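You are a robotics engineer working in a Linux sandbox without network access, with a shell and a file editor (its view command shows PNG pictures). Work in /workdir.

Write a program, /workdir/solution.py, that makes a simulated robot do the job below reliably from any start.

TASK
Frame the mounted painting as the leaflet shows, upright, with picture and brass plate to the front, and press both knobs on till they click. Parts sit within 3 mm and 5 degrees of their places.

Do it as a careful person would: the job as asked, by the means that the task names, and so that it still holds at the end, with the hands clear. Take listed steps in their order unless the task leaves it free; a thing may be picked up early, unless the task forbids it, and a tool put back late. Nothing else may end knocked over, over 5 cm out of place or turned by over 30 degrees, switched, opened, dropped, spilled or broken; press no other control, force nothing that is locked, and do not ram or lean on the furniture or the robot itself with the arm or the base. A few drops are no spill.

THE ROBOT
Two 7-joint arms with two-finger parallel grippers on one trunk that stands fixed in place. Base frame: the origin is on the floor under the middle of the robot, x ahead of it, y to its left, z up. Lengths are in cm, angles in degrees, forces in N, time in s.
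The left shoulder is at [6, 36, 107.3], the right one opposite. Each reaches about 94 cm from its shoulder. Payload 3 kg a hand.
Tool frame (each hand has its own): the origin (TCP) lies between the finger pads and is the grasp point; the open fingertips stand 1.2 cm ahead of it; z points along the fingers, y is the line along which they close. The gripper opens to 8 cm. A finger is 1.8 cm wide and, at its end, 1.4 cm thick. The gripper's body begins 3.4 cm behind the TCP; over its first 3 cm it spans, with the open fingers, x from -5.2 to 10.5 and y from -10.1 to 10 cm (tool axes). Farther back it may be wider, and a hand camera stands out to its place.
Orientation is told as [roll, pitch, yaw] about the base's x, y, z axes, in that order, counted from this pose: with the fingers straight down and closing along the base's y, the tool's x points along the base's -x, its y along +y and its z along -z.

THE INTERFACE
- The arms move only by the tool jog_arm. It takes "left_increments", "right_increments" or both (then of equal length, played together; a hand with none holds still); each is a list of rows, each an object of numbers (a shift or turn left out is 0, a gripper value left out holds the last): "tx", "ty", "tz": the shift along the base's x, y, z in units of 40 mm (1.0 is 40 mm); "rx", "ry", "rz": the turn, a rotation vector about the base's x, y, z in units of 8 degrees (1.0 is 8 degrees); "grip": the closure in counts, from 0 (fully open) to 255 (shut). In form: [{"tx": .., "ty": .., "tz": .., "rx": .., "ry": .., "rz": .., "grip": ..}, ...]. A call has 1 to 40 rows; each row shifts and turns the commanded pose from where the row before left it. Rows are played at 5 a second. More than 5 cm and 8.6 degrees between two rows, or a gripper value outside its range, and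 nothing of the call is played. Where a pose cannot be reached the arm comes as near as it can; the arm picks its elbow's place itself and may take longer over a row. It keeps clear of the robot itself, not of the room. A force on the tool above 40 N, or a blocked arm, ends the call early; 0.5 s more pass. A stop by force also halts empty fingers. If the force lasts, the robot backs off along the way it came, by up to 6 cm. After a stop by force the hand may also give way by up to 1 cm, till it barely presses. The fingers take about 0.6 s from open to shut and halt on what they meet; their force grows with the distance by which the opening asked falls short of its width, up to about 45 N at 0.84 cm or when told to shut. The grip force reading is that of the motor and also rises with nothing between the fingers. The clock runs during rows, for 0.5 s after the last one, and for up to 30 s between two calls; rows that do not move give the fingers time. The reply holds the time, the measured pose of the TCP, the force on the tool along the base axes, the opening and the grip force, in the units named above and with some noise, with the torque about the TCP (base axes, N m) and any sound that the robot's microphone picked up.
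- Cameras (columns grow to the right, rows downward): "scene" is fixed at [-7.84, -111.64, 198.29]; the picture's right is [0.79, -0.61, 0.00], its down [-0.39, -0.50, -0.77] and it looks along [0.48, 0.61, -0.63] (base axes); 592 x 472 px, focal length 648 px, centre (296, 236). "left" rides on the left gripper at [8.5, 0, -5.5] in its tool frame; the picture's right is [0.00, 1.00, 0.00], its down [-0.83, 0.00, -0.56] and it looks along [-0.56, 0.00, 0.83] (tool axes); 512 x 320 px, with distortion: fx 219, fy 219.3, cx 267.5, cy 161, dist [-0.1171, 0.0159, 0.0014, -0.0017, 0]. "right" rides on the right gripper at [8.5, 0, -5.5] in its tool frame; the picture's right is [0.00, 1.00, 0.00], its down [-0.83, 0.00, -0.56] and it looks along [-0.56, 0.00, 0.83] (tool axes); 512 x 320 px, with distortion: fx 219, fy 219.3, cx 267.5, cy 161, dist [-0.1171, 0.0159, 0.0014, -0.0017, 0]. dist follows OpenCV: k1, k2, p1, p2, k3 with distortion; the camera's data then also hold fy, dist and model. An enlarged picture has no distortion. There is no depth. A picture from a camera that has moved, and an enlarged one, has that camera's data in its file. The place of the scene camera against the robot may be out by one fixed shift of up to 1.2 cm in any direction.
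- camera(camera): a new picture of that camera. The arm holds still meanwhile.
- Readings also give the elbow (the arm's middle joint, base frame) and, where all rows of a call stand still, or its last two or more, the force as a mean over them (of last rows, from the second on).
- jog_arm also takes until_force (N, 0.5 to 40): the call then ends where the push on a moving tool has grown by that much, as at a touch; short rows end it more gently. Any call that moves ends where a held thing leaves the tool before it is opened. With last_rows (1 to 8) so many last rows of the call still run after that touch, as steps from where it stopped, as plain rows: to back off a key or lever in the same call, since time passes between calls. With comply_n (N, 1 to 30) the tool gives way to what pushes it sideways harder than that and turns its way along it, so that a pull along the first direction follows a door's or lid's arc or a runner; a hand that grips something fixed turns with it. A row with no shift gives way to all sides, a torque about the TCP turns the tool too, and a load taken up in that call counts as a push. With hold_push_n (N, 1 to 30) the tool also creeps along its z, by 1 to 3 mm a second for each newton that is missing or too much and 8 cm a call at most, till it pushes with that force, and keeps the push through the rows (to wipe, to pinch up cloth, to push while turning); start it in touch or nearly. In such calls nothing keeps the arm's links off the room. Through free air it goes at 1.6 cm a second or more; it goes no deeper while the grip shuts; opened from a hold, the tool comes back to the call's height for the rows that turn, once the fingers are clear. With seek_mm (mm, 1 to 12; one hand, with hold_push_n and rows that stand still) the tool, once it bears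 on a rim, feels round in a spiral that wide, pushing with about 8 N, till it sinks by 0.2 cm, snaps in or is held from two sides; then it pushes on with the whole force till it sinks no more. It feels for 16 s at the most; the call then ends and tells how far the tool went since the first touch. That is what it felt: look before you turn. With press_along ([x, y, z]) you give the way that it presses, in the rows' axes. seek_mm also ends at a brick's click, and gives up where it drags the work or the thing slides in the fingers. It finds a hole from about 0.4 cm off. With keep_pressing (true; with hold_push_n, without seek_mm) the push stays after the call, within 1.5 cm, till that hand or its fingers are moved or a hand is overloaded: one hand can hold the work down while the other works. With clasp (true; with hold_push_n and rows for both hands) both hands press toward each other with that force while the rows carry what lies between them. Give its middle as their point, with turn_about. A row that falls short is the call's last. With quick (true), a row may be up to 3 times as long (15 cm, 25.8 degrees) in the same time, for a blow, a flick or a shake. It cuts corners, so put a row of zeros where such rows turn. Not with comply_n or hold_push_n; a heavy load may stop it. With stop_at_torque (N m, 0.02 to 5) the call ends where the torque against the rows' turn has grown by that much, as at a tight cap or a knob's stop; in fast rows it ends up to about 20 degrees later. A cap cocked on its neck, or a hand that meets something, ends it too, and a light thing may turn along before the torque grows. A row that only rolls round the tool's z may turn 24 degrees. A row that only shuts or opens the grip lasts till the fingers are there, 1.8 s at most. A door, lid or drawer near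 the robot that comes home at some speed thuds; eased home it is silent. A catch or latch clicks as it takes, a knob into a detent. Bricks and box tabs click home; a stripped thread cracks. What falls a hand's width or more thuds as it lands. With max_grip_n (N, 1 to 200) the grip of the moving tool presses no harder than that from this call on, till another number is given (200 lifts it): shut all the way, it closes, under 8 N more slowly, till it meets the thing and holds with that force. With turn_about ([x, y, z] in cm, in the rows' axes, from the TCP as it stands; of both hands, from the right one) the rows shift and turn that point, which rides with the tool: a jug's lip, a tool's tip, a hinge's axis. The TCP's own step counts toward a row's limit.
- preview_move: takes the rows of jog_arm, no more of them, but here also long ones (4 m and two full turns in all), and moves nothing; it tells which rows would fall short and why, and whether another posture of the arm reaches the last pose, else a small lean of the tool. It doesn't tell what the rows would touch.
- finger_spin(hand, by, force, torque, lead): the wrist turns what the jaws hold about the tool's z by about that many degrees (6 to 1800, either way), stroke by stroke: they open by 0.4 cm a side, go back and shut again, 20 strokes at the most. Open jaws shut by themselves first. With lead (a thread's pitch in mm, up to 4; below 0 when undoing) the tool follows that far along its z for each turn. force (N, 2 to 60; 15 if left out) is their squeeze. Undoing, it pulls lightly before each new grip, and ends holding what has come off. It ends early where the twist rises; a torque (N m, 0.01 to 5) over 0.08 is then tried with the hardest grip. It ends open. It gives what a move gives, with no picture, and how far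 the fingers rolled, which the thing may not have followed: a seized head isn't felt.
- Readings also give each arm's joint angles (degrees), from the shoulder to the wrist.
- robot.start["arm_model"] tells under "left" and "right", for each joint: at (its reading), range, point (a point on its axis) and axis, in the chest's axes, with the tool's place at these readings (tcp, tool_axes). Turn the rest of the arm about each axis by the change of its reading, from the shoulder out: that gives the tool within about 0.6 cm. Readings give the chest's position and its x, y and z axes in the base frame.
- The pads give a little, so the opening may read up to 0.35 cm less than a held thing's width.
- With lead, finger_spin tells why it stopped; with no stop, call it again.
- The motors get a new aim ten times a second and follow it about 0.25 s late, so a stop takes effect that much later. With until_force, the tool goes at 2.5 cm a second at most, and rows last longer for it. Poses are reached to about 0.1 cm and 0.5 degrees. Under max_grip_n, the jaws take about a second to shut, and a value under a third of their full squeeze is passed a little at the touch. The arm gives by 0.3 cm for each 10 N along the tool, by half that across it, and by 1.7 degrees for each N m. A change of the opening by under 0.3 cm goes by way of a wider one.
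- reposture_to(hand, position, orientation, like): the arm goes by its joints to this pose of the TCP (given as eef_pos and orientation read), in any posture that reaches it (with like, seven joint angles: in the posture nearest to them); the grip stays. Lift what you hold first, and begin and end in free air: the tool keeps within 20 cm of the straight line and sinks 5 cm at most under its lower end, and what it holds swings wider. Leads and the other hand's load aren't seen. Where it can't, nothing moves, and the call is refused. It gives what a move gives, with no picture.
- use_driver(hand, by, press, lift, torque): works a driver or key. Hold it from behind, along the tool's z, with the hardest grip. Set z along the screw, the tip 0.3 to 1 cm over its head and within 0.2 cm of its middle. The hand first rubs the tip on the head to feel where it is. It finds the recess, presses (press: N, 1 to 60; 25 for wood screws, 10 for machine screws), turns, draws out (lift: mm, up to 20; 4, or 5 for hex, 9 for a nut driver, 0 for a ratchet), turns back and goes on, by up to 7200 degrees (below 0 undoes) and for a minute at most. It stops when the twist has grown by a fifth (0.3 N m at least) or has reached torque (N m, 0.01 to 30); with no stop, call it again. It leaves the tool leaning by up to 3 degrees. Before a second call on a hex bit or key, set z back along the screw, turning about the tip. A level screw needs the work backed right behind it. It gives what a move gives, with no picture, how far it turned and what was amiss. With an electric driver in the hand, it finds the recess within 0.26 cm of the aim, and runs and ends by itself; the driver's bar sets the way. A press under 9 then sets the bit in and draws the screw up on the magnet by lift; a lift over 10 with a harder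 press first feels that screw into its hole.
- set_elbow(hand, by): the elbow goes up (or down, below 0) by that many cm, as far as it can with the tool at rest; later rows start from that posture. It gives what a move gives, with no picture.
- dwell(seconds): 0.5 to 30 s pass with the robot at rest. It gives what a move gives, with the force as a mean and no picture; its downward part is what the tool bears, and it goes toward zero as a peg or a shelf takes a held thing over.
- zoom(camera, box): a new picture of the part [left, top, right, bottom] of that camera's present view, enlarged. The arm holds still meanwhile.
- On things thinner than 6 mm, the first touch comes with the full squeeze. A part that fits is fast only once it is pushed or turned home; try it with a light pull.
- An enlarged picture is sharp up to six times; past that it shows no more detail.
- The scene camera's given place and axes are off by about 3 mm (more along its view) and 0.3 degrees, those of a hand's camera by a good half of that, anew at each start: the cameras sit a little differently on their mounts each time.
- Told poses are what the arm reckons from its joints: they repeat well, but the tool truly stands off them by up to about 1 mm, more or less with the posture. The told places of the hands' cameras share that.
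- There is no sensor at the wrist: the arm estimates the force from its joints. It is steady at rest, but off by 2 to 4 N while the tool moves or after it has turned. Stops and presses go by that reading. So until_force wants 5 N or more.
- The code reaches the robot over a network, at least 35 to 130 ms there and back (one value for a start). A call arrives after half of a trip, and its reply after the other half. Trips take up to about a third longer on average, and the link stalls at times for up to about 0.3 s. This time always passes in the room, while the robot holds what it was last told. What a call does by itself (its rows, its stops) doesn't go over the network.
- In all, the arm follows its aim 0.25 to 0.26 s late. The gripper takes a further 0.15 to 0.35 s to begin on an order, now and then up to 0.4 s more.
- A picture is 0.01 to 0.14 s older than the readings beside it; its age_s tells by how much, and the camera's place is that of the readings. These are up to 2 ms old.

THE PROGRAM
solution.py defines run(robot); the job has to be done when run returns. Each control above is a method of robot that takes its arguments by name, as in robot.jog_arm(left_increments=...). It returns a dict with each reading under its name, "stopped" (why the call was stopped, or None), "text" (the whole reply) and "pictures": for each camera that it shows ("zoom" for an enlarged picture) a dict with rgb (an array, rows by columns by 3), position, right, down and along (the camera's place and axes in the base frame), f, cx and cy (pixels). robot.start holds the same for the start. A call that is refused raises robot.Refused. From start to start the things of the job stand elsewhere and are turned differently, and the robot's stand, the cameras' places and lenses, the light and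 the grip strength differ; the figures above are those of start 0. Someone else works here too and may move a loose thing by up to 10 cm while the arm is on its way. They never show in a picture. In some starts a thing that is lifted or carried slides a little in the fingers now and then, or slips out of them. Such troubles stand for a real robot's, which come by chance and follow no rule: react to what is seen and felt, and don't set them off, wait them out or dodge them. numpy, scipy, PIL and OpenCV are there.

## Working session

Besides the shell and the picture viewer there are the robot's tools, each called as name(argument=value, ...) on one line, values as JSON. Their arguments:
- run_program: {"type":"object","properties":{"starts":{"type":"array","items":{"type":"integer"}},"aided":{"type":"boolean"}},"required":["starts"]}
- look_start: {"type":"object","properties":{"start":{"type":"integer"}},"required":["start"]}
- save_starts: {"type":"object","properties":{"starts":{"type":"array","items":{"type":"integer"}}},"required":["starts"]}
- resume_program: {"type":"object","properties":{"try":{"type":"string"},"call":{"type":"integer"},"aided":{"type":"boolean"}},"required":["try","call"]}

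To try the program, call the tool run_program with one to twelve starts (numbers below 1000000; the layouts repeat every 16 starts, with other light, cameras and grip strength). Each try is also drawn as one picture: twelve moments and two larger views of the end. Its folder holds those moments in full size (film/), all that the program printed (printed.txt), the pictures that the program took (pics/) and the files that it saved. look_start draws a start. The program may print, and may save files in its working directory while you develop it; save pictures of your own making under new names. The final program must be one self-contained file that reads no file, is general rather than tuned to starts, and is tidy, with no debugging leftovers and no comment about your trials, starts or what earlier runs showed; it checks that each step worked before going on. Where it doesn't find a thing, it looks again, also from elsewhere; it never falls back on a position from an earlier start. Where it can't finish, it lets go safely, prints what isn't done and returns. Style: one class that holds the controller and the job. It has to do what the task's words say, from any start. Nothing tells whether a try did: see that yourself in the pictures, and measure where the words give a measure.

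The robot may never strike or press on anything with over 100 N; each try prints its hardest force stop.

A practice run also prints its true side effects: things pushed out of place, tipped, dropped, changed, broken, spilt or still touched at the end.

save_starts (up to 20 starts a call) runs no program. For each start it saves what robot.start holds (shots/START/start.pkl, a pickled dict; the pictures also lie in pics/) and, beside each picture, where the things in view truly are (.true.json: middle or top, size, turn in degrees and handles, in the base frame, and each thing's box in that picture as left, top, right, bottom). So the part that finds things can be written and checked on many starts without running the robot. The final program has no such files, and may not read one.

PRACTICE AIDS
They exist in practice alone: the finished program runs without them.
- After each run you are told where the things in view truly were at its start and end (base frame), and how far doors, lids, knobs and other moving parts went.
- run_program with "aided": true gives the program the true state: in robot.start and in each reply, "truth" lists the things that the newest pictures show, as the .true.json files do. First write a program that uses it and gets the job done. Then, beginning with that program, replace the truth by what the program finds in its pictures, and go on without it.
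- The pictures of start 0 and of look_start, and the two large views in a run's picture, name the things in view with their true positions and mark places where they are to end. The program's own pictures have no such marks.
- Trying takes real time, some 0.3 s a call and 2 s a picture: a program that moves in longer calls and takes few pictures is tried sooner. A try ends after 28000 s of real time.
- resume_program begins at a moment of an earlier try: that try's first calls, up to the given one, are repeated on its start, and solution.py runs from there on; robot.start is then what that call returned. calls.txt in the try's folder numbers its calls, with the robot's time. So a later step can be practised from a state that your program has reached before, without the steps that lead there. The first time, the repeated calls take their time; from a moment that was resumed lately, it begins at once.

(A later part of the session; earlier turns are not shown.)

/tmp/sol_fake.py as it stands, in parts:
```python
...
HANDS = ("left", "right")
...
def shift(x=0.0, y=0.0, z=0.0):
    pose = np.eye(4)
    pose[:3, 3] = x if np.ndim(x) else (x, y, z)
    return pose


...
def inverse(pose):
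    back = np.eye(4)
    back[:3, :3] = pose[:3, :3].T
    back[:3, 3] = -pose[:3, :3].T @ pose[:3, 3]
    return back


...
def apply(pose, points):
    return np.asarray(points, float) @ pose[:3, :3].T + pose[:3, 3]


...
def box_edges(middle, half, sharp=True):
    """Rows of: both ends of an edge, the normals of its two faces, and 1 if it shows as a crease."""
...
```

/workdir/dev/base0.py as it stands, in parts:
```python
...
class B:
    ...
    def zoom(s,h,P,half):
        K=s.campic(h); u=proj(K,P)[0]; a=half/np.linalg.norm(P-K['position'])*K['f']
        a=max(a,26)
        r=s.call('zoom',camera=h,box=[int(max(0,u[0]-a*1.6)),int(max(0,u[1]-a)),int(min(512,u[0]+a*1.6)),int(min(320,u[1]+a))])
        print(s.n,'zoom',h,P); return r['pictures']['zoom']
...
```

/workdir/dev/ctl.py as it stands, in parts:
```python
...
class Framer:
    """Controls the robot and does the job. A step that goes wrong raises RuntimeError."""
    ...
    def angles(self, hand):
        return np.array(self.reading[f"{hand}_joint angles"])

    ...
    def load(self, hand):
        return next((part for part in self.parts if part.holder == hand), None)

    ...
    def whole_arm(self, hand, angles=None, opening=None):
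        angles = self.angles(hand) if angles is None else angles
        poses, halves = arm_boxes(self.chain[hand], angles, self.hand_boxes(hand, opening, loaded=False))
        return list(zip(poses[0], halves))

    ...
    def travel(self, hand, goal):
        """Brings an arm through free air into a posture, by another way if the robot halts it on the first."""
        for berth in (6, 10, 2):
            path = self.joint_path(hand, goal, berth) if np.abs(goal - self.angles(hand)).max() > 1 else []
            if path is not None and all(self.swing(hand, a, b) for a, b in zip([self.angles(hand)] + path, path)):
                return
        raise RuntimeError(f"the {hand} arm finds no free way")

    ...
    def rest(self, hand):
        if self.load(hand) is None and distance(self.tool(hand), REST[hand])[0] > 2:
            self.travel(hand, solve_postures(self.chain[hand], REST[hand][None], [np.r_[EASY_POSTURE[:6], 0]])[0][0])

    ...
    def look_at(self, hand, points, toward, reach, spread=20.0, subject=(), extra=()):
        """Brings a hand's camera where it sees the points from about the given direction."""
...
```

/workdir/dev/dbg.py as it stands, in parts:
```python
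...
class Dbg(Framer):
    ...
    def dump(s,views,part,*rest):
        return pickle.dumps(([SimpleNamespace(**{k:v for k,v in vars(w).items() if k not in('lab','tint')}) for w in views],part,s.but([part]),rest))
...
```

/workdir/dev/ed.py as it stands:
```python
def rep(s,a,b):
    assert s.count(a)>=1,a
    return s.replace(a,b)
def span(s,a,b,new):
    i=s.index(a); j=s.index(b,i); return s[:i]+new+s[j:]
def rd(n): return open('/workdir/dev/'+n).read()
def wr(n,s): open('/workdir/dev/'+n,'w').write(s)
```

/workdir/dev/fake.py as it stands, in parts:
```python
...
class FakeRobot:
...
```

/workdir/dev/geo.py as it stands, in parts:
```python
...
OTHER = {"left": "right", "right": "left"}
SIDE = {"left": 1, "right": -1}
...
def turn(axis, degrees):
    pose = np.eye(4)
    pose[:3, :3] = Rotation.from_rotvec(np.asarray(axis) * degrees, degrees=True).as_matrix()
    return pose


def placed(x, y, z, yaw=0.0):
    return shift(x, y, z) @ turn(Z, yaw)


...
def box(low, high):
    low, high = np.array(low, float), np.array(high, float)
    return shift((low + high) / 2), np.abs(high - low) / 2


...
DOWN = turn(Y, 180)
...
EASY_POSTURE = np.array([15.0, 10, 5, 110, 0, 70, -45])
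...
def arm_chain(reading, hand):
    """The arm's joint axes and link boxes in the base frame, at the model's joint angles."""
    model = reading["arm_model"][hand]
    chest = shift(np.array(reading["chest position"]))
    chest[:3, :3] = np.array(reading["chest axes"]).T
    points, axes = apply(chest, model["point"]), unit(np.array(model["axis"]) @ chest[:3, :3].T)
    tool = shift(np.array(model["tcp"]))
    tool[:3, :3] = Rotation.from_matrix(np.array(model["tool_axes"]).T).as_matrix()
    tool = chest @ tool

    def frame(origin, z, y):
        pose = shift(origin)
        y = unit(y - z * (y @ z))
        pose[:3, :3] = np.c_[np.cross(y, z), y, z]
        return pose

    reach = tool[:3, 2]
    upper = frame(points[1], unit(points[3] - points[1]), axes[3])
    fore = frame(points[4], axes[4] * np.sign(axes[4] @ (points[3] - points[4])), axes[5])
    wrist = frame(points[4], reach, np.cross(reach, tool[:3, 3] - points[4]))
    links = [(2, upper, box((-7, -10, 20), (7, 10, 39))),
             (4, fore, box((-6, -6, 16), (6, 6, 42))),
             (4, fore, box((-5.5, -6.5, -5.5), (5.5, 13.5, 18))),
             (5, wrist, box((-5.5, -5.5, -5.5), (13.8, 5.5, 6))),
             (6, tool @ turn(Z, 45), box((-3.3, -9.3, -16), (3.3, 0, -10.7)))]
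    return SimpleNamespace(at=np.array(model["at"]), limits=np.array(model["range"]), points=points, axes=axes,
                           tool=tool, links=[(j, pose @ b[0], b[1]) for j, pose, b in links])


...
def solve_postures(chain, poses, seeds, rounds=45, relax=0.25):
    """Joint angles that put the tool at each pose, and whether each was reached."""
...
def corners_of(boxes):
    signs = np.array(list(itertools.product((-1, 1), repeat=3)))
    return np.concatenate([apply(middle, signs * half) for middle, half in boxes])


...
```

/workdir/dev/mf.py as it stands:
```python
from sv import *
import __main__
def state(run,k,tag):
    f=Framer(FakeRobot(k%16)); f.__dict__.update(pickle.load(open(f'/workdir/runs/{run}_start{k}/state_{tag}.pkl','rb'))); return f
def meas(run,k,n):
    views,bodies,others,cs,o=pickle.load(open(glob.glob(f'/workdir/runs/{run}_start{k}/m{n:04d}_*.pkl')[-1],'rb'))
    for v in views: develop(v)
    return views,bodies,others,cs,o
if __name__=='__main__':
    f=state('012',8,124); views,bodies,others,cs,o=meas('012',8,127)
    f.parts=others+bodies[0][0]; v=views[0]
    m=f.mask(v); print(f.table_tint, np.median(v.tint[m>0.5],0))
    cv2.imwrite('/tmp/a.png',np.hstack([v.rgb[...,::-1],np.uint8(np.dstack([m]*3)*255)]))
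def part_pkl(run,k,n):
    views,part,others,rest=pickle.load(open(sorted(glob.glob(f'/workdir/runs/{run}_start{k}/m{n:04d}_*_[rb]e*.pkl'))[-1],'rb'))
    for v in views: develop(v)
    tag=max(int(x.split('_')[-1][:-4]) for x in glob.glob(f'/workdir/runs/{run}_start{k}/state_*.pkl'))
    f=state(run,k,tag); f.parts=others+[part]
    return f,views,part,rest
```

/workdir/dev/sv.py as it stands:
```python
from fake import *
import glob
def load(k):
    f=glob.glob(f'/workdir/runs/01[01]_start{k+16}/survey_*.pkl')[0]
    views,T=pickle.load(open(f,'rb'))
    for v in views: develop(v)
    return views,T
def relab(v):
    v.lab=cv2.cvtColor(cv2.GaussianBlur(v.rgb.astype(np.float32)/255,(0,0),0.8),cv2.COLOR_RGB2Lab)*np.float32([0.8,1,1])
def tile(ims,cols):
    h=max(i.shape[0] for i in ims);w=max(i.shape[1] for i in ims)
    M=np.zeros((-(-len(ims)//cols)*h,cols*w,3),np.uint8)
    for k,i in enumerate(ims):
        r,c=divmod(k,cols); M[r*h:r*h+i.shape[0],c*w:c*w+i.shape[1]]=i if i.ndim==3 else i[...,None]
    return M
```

resume_program(try="023_start51", call=661)

```text
start 51: the program ran to its end; ended at 1108 s after 7 calls; force stops 0; side effects: fr post0 is still touched; picture: runs/025_start51/film.png
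truly, at the start (base frame, cm): frame plinth middle [81.8, -17.7, 76.2], turned -105.0 degrees; grooved post middle [70.9, 2.6, 76.6], turned -87.0 degrees; grooved post middle [76.2, -32.9, 76.6], turned -91.0 degrees; clear pane middle [65.6, -41.2, 84.5], turned -128.0 degrees; window mount middle [75.7, 13.2, 84.5], turned -84.0 degrees; mounted painting middle [84.7, -45.2, 84.5], turned -120.0 degrees; backing board middle [88.5, 6.1, 84.5], turned -76.0 degrees; top rail middle [63.8, -17.1, 75.7], turned -94.0 degrees; brass knob middle [70.5, -14.0, 76.1], turned -78.0 degrees; brass knob middle [72.0, -24.3, 76.1], turned -93.0 degrees; slotted block middle [65.7, -41.2, 76.3], turned -128.0 degrees; slotted block middle [75.6, 13.2, 76.3], turned -84.0 degrees; slotted block middle [84.6, -45.1, 76.3], turned -120.0 degrees
truly, at the end (base frame, cm): frame plinth middle [65.8, -8.3, 76.2], turned -97.0 degrees; grooved post middle [66.7, -1.7, 86.6], turned -97.0 degrees; grooved post middle [65.0, -15.4, 86.6], turned 83.0 degrees; clear pane middle [64.9, -8.4, 86.4], turned -97.0 degrees; window mount middle [65.5, -8.5, 86.4], turned -97.0 degrees; mounted painting middle [66.2, -8.6, 86.4], turned -97.0 degrees; backing board middle [66.8, -8.7, 86.4], turned -97.0 degrees; top rail middle [67.8, -9.2, 96.0], turned -114.0 degrees; brass knob middle [72.1, -62.0, 76.1], turned -78.0 degrees; brass knob middle [69.4, -2.7, 78.5], turned 31.0 degrees; slotted block middle [87.1, 8.4, 76.3], turned -68.0 degrees; slotted block middle [75.5, 13.2, 76.3], turned -83.0 degrees; framing leaflet middle [104.8, -16.7, 88.3], turned -86.0 degrees; slotted block middle [65.6, -41.2, 76.3], turned -128.0 degrees; slotted block middle [84.5, -45.0, 76.3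], turned -121.0 degrees
it found no way there; nothing moved
```

```bash
cd /workdir/dev; export OMP_NUM_THREADS=1; cat > k2.py <<'E'
from mf import *
out=pickle.load(open('/workdir/runs/025_start51/t.pkl','rb'))
f=state('023',51,666); ims=[]
for r,c in out:
    f.reading=r
    A=f.whole_arm('left')
    im=c['rgb'][:,:,::-1].copy()
    P=shift(np.array(c['position'])); P[:3,:3]=np.c_[c['right'],c['down'],c['along']]
    def pr(x):
        l=apply(inverse(P),x); return (l[:,:2]/l[:,2:]*c['f']+[c['cx'],c['cy']])
    for k,b in enumerate(A[:5]):
        for e in box_edges(*b):
            u=pr(np.array([e[:3],e[3:6]])).astype(int); cv2.line(im,tuple(u[0]),tuple(u[1]),[(255,0,255),(0,255,0),(0,0,255),(255,255,0),(0,255,255)][k],1)
    ims.append(im)
cv2.imwrite('/tmp/a.png',tile(ims,2))
E
python3 k2.py
```

```text
(no output)
```

View /tmp/a.png

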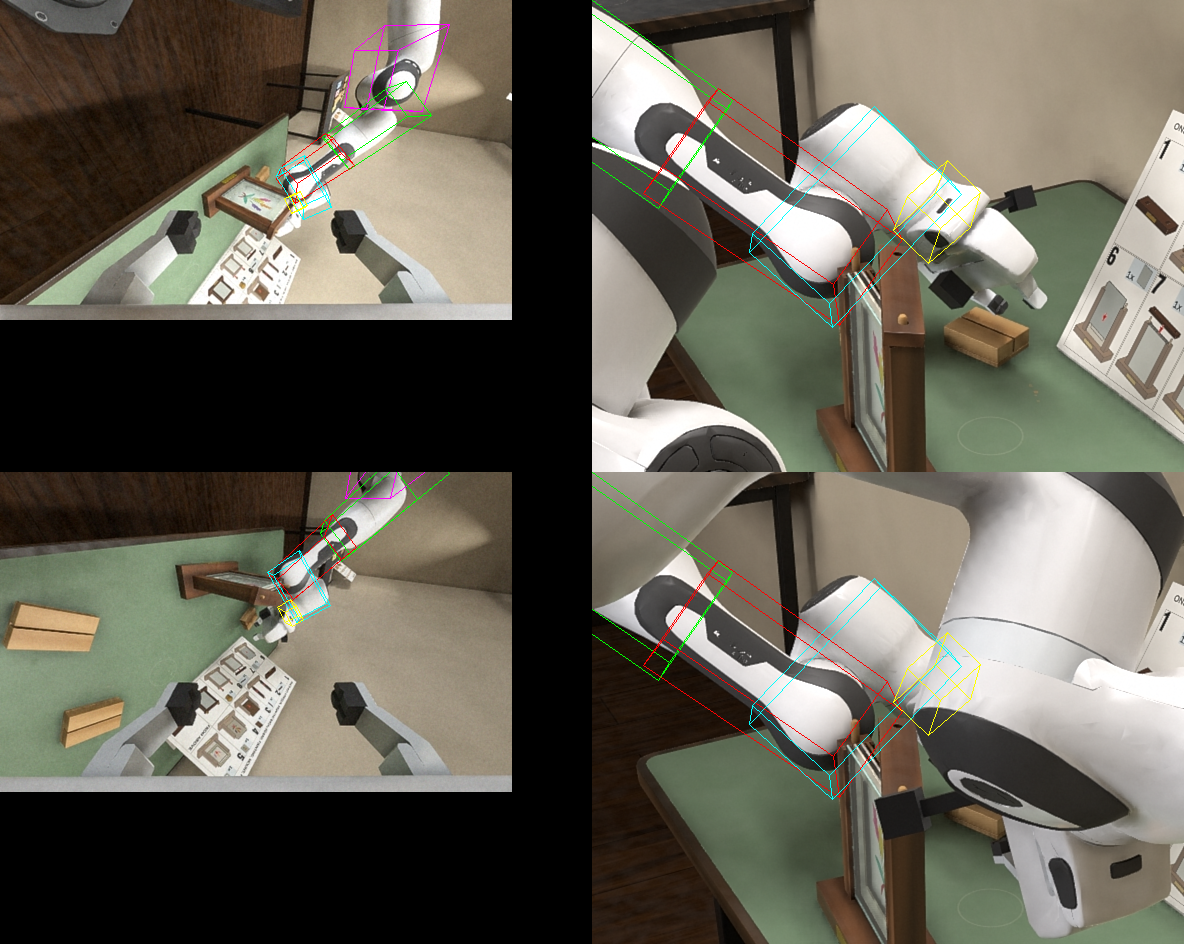

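```bash
cd /workdir/dev; export OMP_NUM_THREADS=1; cat > k3.py <<'E'
from mf import *
out=pickle.load(open('/workdir/runs/025_start51/t.pkl','rb'))
f=state('023',51,666); f.reading=out[0][0]
for h in HANDS:
    A=f.whole_arm(h); print(h,f.angles(h)); print(A[2][0],A[2][1]); print(A[3][0])
    c=f.chain[h]; print(c.at); print(c.axes); print(c.points)
E
python3 k3.py
```

```text
left [   8.6   70.6   22.2   61.4   -6.2    8.2 -156.2]
[[ 0.67  0.34 -0.66 65.82]
 [-0.02  0.9   0.44 17.86]
 [ 0.74 -0.28  0.61 95.94]
 [ 0.    0.    0.    1.  ]] [ 5.5  10.   11.75]
[[ 0.76 -0.34  0.56 72.07]
 [-0.08 -0.9  -0.43 11.54]
 [ 0.65  0.28 -0.71 95.63]
 [ 0.    0.    0.    1.  ]]
[ 21.99  -4.79   6.87 119.02   0.6   65.99  28.4 ]
[[ 0.    0.   -1.  ]
 [ 0.37  0.93  0.  ]
 [ 0.08 -0.03 -1.  ]
 [ 0.48  0.88  0.01]
 [-0.8   0.44  0.41]
 [ 0.48  0.88  0.  ]
 [ 0.   -0.    1.  ]]
[[  6.01  36.01 107.29]
 [  6.01  36.01 107.29]
 [  3.56  37.   138.78]
 [ 10.76  33.03 139.46]
 [ 44.44  14.58 131.21]
 [ 44.44  14.58 131.21]
 [ 52.13  10.4  120.47]]
right [-17.4 -29.6 -12.6 158.8  45.1  87.2 -44.8]
[[  0.03   0.7   -0.71  26.83]
 [ -0.89   0.35   0.3  -46.81]
 [  0.46   0.62   0.64 126.74]
 [  0.     0.     0.     1.  ]] [ 5.5  10.   11.75]
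[[  0.71  -0.71  -0.    31.73]
 [ -0.35  -0.35   0.87 -51.17]
 [ -0.61  -0.62  -0.49 117.94]
 [  0.     0.     0.     1.  ]]
[  5.21  -5.41   2.41 126.53   0.28  58.86   7.62]
[[ 0.    0.    1.  ]
 [-0.09  1.    0.  ]
 [-0.09 -0.01  1.  ]
 [-0.13  0.99 -0.  ]
 [ 0.85  0.11 -0.52]
 [-0.13  0.99  0.  ]
 [ 0.    0.   -1.  ]]
[[  6.01 -35.99 107.29]
 [  6.01 -35.99 107.29]
 [  3.04 -36.26 138.75]
 [ 11.18 -35.17 139.53]
 [ 48.   -30.3  126.74]
 [ 48.   -30.3  126.74]
 [ 56.73 -29.16 116.04]]
```

```bash
cd /workdir/dev; cat > t1.py <<'E'

def run(robot):
    import pickle
    f=Framer(robot); out=[]
    f.unknown=[box((53, -90, 70), (130, 50, 99)), box((95, -90, 70), (130, 50, 110))]
    for h in HANDS:
        o=OTHER[h]
        f.rest(o)
        f.travel(h,solve_postures(f.chain[h],(placed(55,12*SIDE[h],106)@DOWN)[None],[np.r_[EASY_POSTURE[:6],0]])[0][0])
        pts=corners_of(f.whole_arm(h)[2:5])
        z=robot.zoom(camera='scene',box=[0,0,360,290]); out.append((h,f.reading,z['pictures']['zoom']))
        for tw in [(1,-SIDE[h]*0.6,0.1),(0,-SIDE[h]*0.5,1),(-0.3,-SIDE[h],-0.2)]:
            try: f.look_at(o,pts,tw,40,16)
            except RuntimeError as e: print(e); continue
            z=robot.zoom(camera=o,box=[60,0,450,240]); out.append((h,f.reading,z['pictures']['zoom']))
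        f.rest(o)
    pickle.dump(out,open('t.pkl','wb'))
E
cat geo.py ctl.py t1.py > ../solution.py
```

```text
(no output)
```

resume_program(try="023_start51", call=1)

```text
start 51: the program crashed; ended at 0 s after 0 calls; force stops 0; side effects: none; picture: runs/026_start51/film.png
truly, at the start (base frame, cm): frame plinth middle [81.8, -17.7, 76.2], turned -105.0 degrees; grooved post middle [70.9, 2.6, 76.6], turned -87.0 degrees; grooved post middle [76.2, -32.9, 76.6], turned -91.0 degrees; clear pane middle [65.6, -41.2, 84.5], turned -128.0 degrees; window mount middle [75.7, 13.2, 84.5], turned -84.0 degrees; mounted painting middle [84.7, -45.2, 84.5], turned -120.0 degrees; backing board middle [88.5, 6.1, 84.5], turned -76.0 degrees; top rail middle [63.8, -17.1, 75.7], turned -94.0 degrees; brass knob middle [70.5, -14.0, 76.1], turned -78.0 degrees; brass knob middle [72.0, -24.3, 76.1], turned -93.0 degrees; slotted block middle [65.7, -41.2, 76.3], turned -128.0 degrees; slotted block middle [75.6, 13.2, 76.3], turned -84.0 degrees; slotted block middle [84.6, -45.1, 76.3], turned -120.0 degrees
truly, at the end (base frame, cm): frame plinth middle [81.8, -17.7, 76.2], turned -105.0 degrees; grooved post middle [70.9, 2.6, 76.6], turned -87.0 degrees; grooved post middle [76.2, -32.9, 76.6], turned -91.0 degrees; clear pane middle [65.6, -41.2, 84.5], turned -128.0 degrees; window mount middle [75.7, 13.2, 84.5], turned -84.0 degrees; mounted painting middle [84.7, -45.2, 84.5], turned -120.0 degrees; backing board middle [88.5, 6.1, 84.5], turned -76.0 degrees; top rail middle [63.8, -17.1, 75.7], turned -94.0 degrees; brass knob middle [70.5, -14.0, 76.1], turned -78.0 degrees; brass knob middle [72.0, -24.3, 76.1],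 turned -93.0 degrees; slotted block middle [65.7, -41.2, 76.3], turned -128.0 degrees; slotted block middle [75.6, 13.2, 76.3], turned -84.0 degrees; slotted block middle [84.6, -45.1, 76.3], turned -120.0 degrees
Traceback (most recent call last):
  File "solution.py", line 2115, in run
    f=Framer(robot); out=[]
  File "solution.py", line 740, in __init__
    self.lens = {hand: robot.start["pictures"][hand] for hand in HANDS}
                       ~~~~~~~~~~~~~~~~~~~~~~~^^^^^^
KeyError: 'left'
```

```bash
cd /workdir/dev; export OMP_NUM_THREADS=1; cat > k2.py <<'E'
from mf import *
out=pickle.load(open('/workdir/runs/026_start51/t.pkl','rb'))
f=Framer(FakeRobot(3)); ims=[]
for h,r,c in out:
    f.reading=r
    A=f.whole_arm(h)
    im=c['rgb'][:,:,::-1].copy()
    P=shift(np.array(c['position'])); P[:3,:3]=np.c_[c['right'],c['down'],c['along']]
    def pr(x):
        l=apply(inverse(P),x); return (l[:,:2]/l[:,2:]*c['f']+[c['cx'],c['cy']]),l[:,2].min()
    for k,b in enumerate(A[:11]):
        for e in box_edges(*b):
            u,z=pr(np.array([e[:3],e[3:6]])); u=u.astype(int)
            if z>3: cv2.line(im,tuple(u[0]),tuple(u[1]),([(255,0,255),(0,255,0),(0,0,255),(255,255,0),(0,255,255)]+[(255,0,0)]*9)[k],1)
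    ims.append(im)
n=len(ims)//2
cv2.imwrite('/tmp/a.png',tile(ims[:n],2));cv2.imwrite('/tmp/b.png',tile(ims[n:],2))
E
python3 k2.py
```

```text
Traceback (most recent call last):
  File "/workdir/dev/k2.py", line 2, in <module>
    out=pickle.load(open('/workdir/runs/026_start51/t.pkl','rb'))
                    ~~~~^^^^^^^^^^^^^^^^^^^^^^^^^^^^^^^^^^^^^^^^
FileNotFoundError: [Errno 2] No such file or directory: '/workdir/runs/026_start51/t.pkl'
```

View /tmp/a.png

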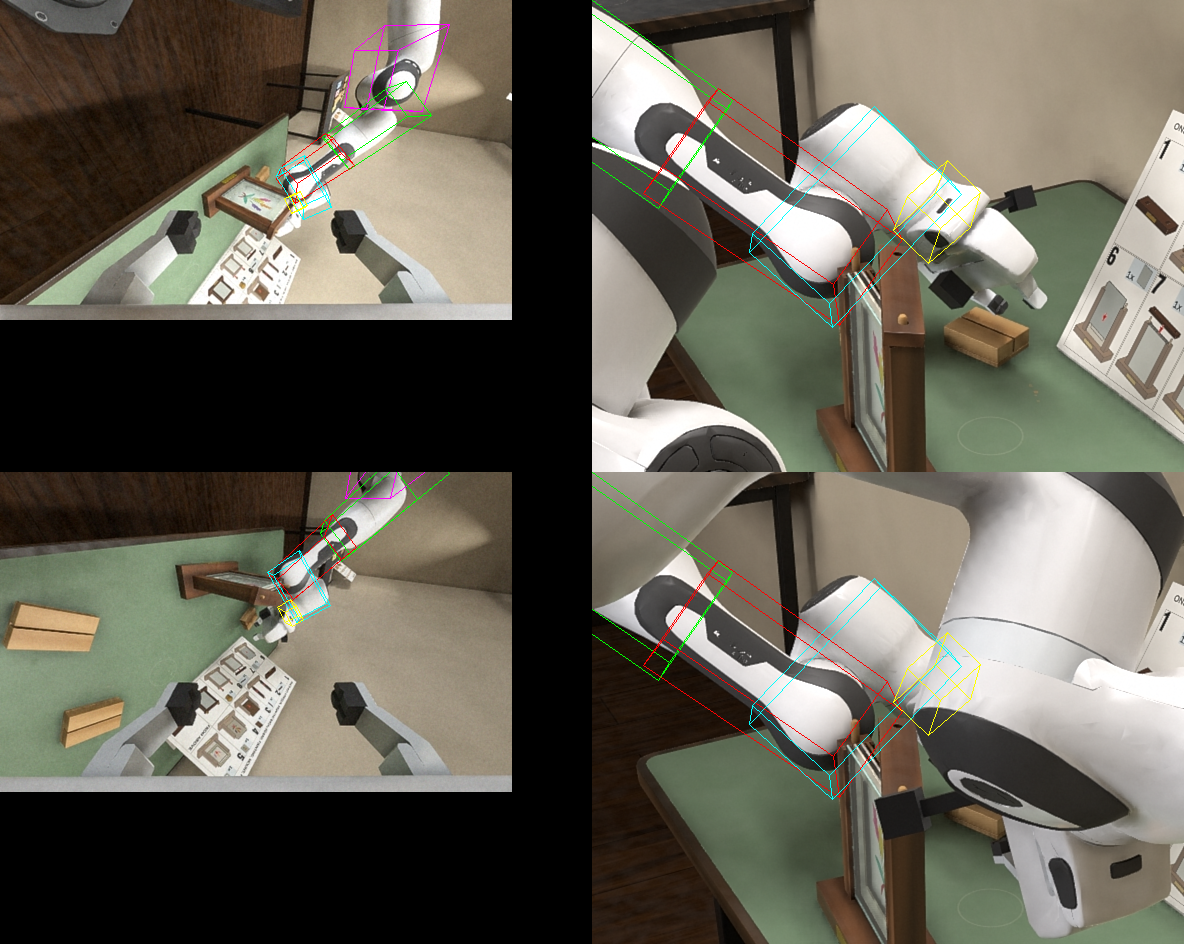

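View /tmp/b.png

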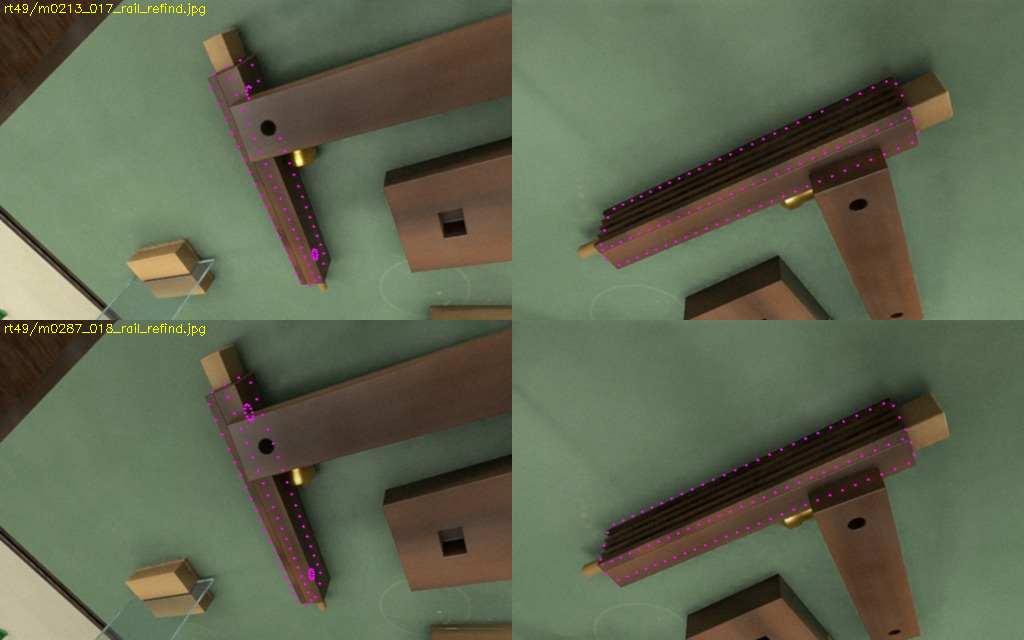

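run_program(starts=[3], aided=true)

```text
start 3: the program ran to its end; ended at 45 s after 30 calls; force stops 0; side effects: none; picture: runs/027_start3/film.png
truly, at the start (base frame, cm): frame plinth middle [81.8, -17.7, 76.2], turned -105.0 degrees; grooved post middle [70.9, 2.6, 76.6], turned -87.0 degrees; grooved post middle [76.2, -32.9, 76.6], turned -91.0 degrees; clear pane middle [65.6, -41.2, 84.5], turned -128.0 degrees; window mount middle [75.7, 13.2, 84.5], turned -84.0 degrees; mounted painting middle [84.7, -45.2, 84.5], turned -120.0 degrees; backing board middle [88.5, 6.1, 84.5], turned -76.0 degrees; top rail middle [63.8, -17.1, 75.7], turned -94.0 degrees; brass knob middle [70.5, -14.0, 76.1], turned -78.0 degrees; brass knob middle [72.0, -24.3, 76.1], turned -93.0 degrees; slotted block middle [75.6, 13.2, 76.3], turned -84.0 degrees; slotted block middle [88.4, 6.1, 76.3], turned -76.0 degrees
truly, at the end (base frame, cm): frame plinth middle [81.8, -17.7, 76.2], turned -105.0 degrees; grooved post middle [70.9, 2.6, 76.6], turned -87.0 degrees; grooved post middle [76.2, -32.9, 76.6], turned -91.0 degrees; clear pane middle [65.6, -41.2, 84.5], turned -128.0 degrees; window mount middle [75.7, 13.2, 84.5], turned -84.0 degrees; mounted painting middle [84.7, -45.2, 84.5], turned -120.0 degrees; backing board middle [88.5, 6.1, 84.5], turned -76.0 degrees; top rail middle [63.8, -17.1, 75.7], turned -94.0 degrees; brass knob middle [70.5, -14.0, 76.1], turned -78.0 degrees; brass knob middle [72.0, -24.3, 76.1], turned -93.0 degrees; slotted block middle [65.7, -41.2, 76.3], turned -128.0 degrees; slotted block middle [75.6, 13.2, 76.3], turned -84.0 degrees
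```

```bash
cd /workdir/dev; export OMP_NUM_THREADS=1; sed -i 's/026_start51/027_start3/' k2.py; python3 k2.py
```

```text
(no output)
```

View /tmp/a.png

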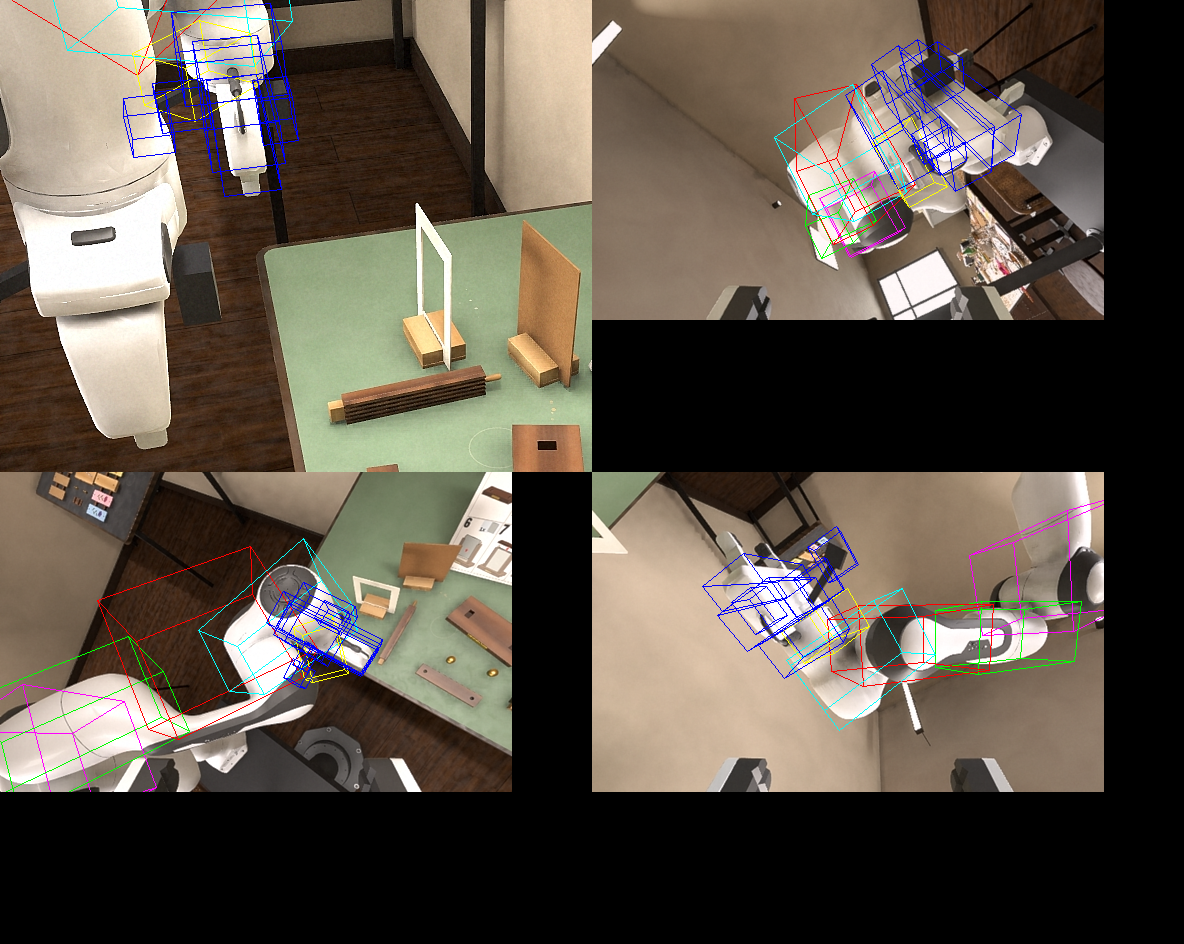

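View /tmp/b.png

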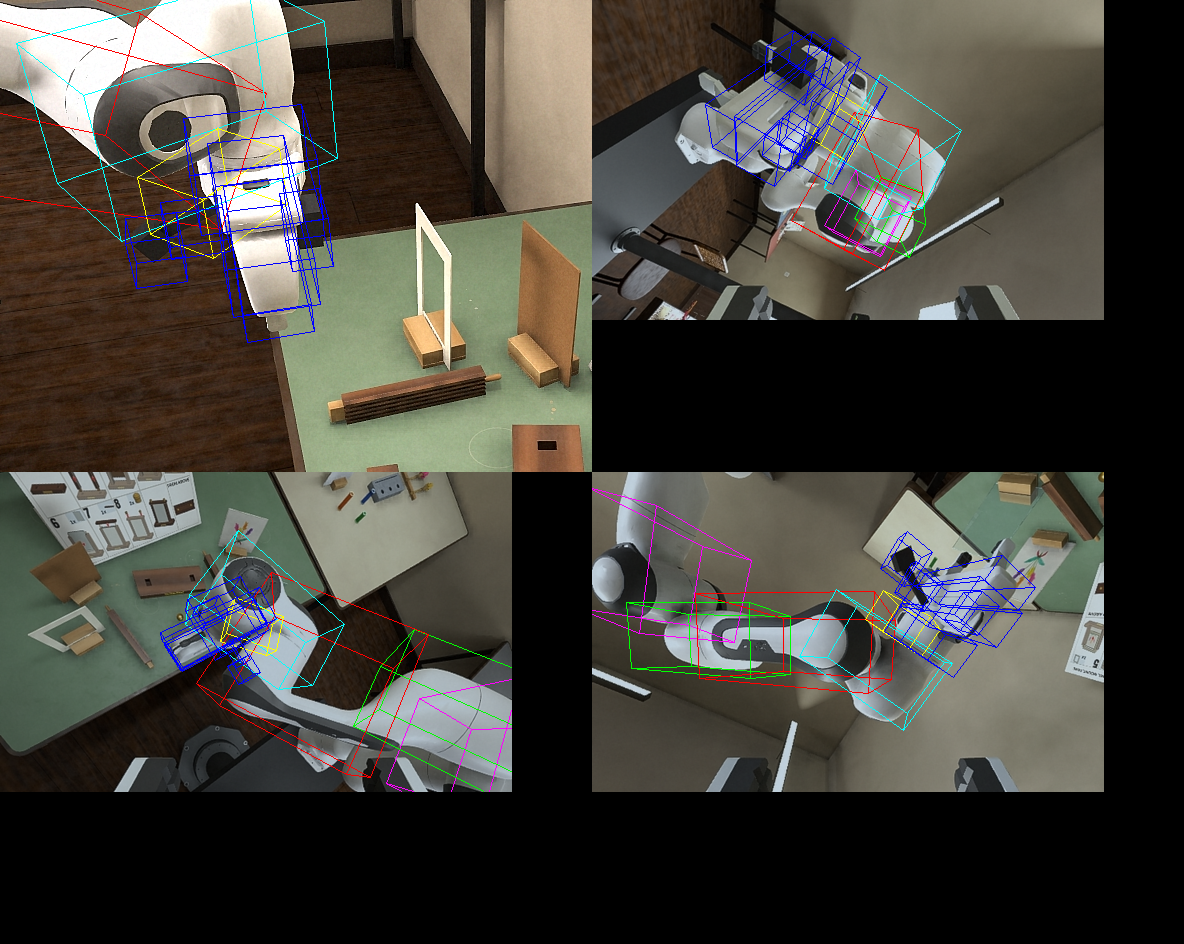

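```bash
cd /workdir/dev; export OMP_NUM_THREADS=1; cp geo.py geo_v7.py; cp ctl.py ctl_v7.py
python3 - <<'E'
from ed import *
s=rd('geo.py')
s=rep(s,"(points[3] - points[4])), axes[5])","(points[3] - points[4])), -SIDE[hand] * axes[5])")
s=rep(s,"(6, tool @ turn(Z, 45), box((-3.3, -9.3, -16), (3.3, 0, -10.7)))]","(6, tool, box((-3.3, 0, -16), (3.3, 9.3 * SIDE[hand], -10.7)))]")
s=rep(s,"box((-5.5, -5.5, -5.5), (13.8, 5.5, 6))","box((-5.5, -5.5, -8), (13.8, 5.5, 6))")
wr('geo.py',s)
E
sed -n 89,93p geo.py; sed -i 's/for k,b in enumerate(A\[:11\])/for k,b in enumerate(A[:5])/' k2.py; python3 k2.py; python3 - <<'E'
import cv2,numpy as np
a,b=cv2.imread('/tmp/a.png'),cv2.imread('/tmp/b.png')
f=lambda m:np.hstack([m[:320,:400],m[:320,650:1104],m[472:792,:512],m[472:792,592:1104]])
cv2.imwrite('/tmp/a.png',np.vstack([f(a),f(b)]))
E
```

```text
def box(low, high):
    low, high = np.array(low, float), np.array(high, float)
    return shift((low + high) / 2), np.abs(high - low) / 2
```

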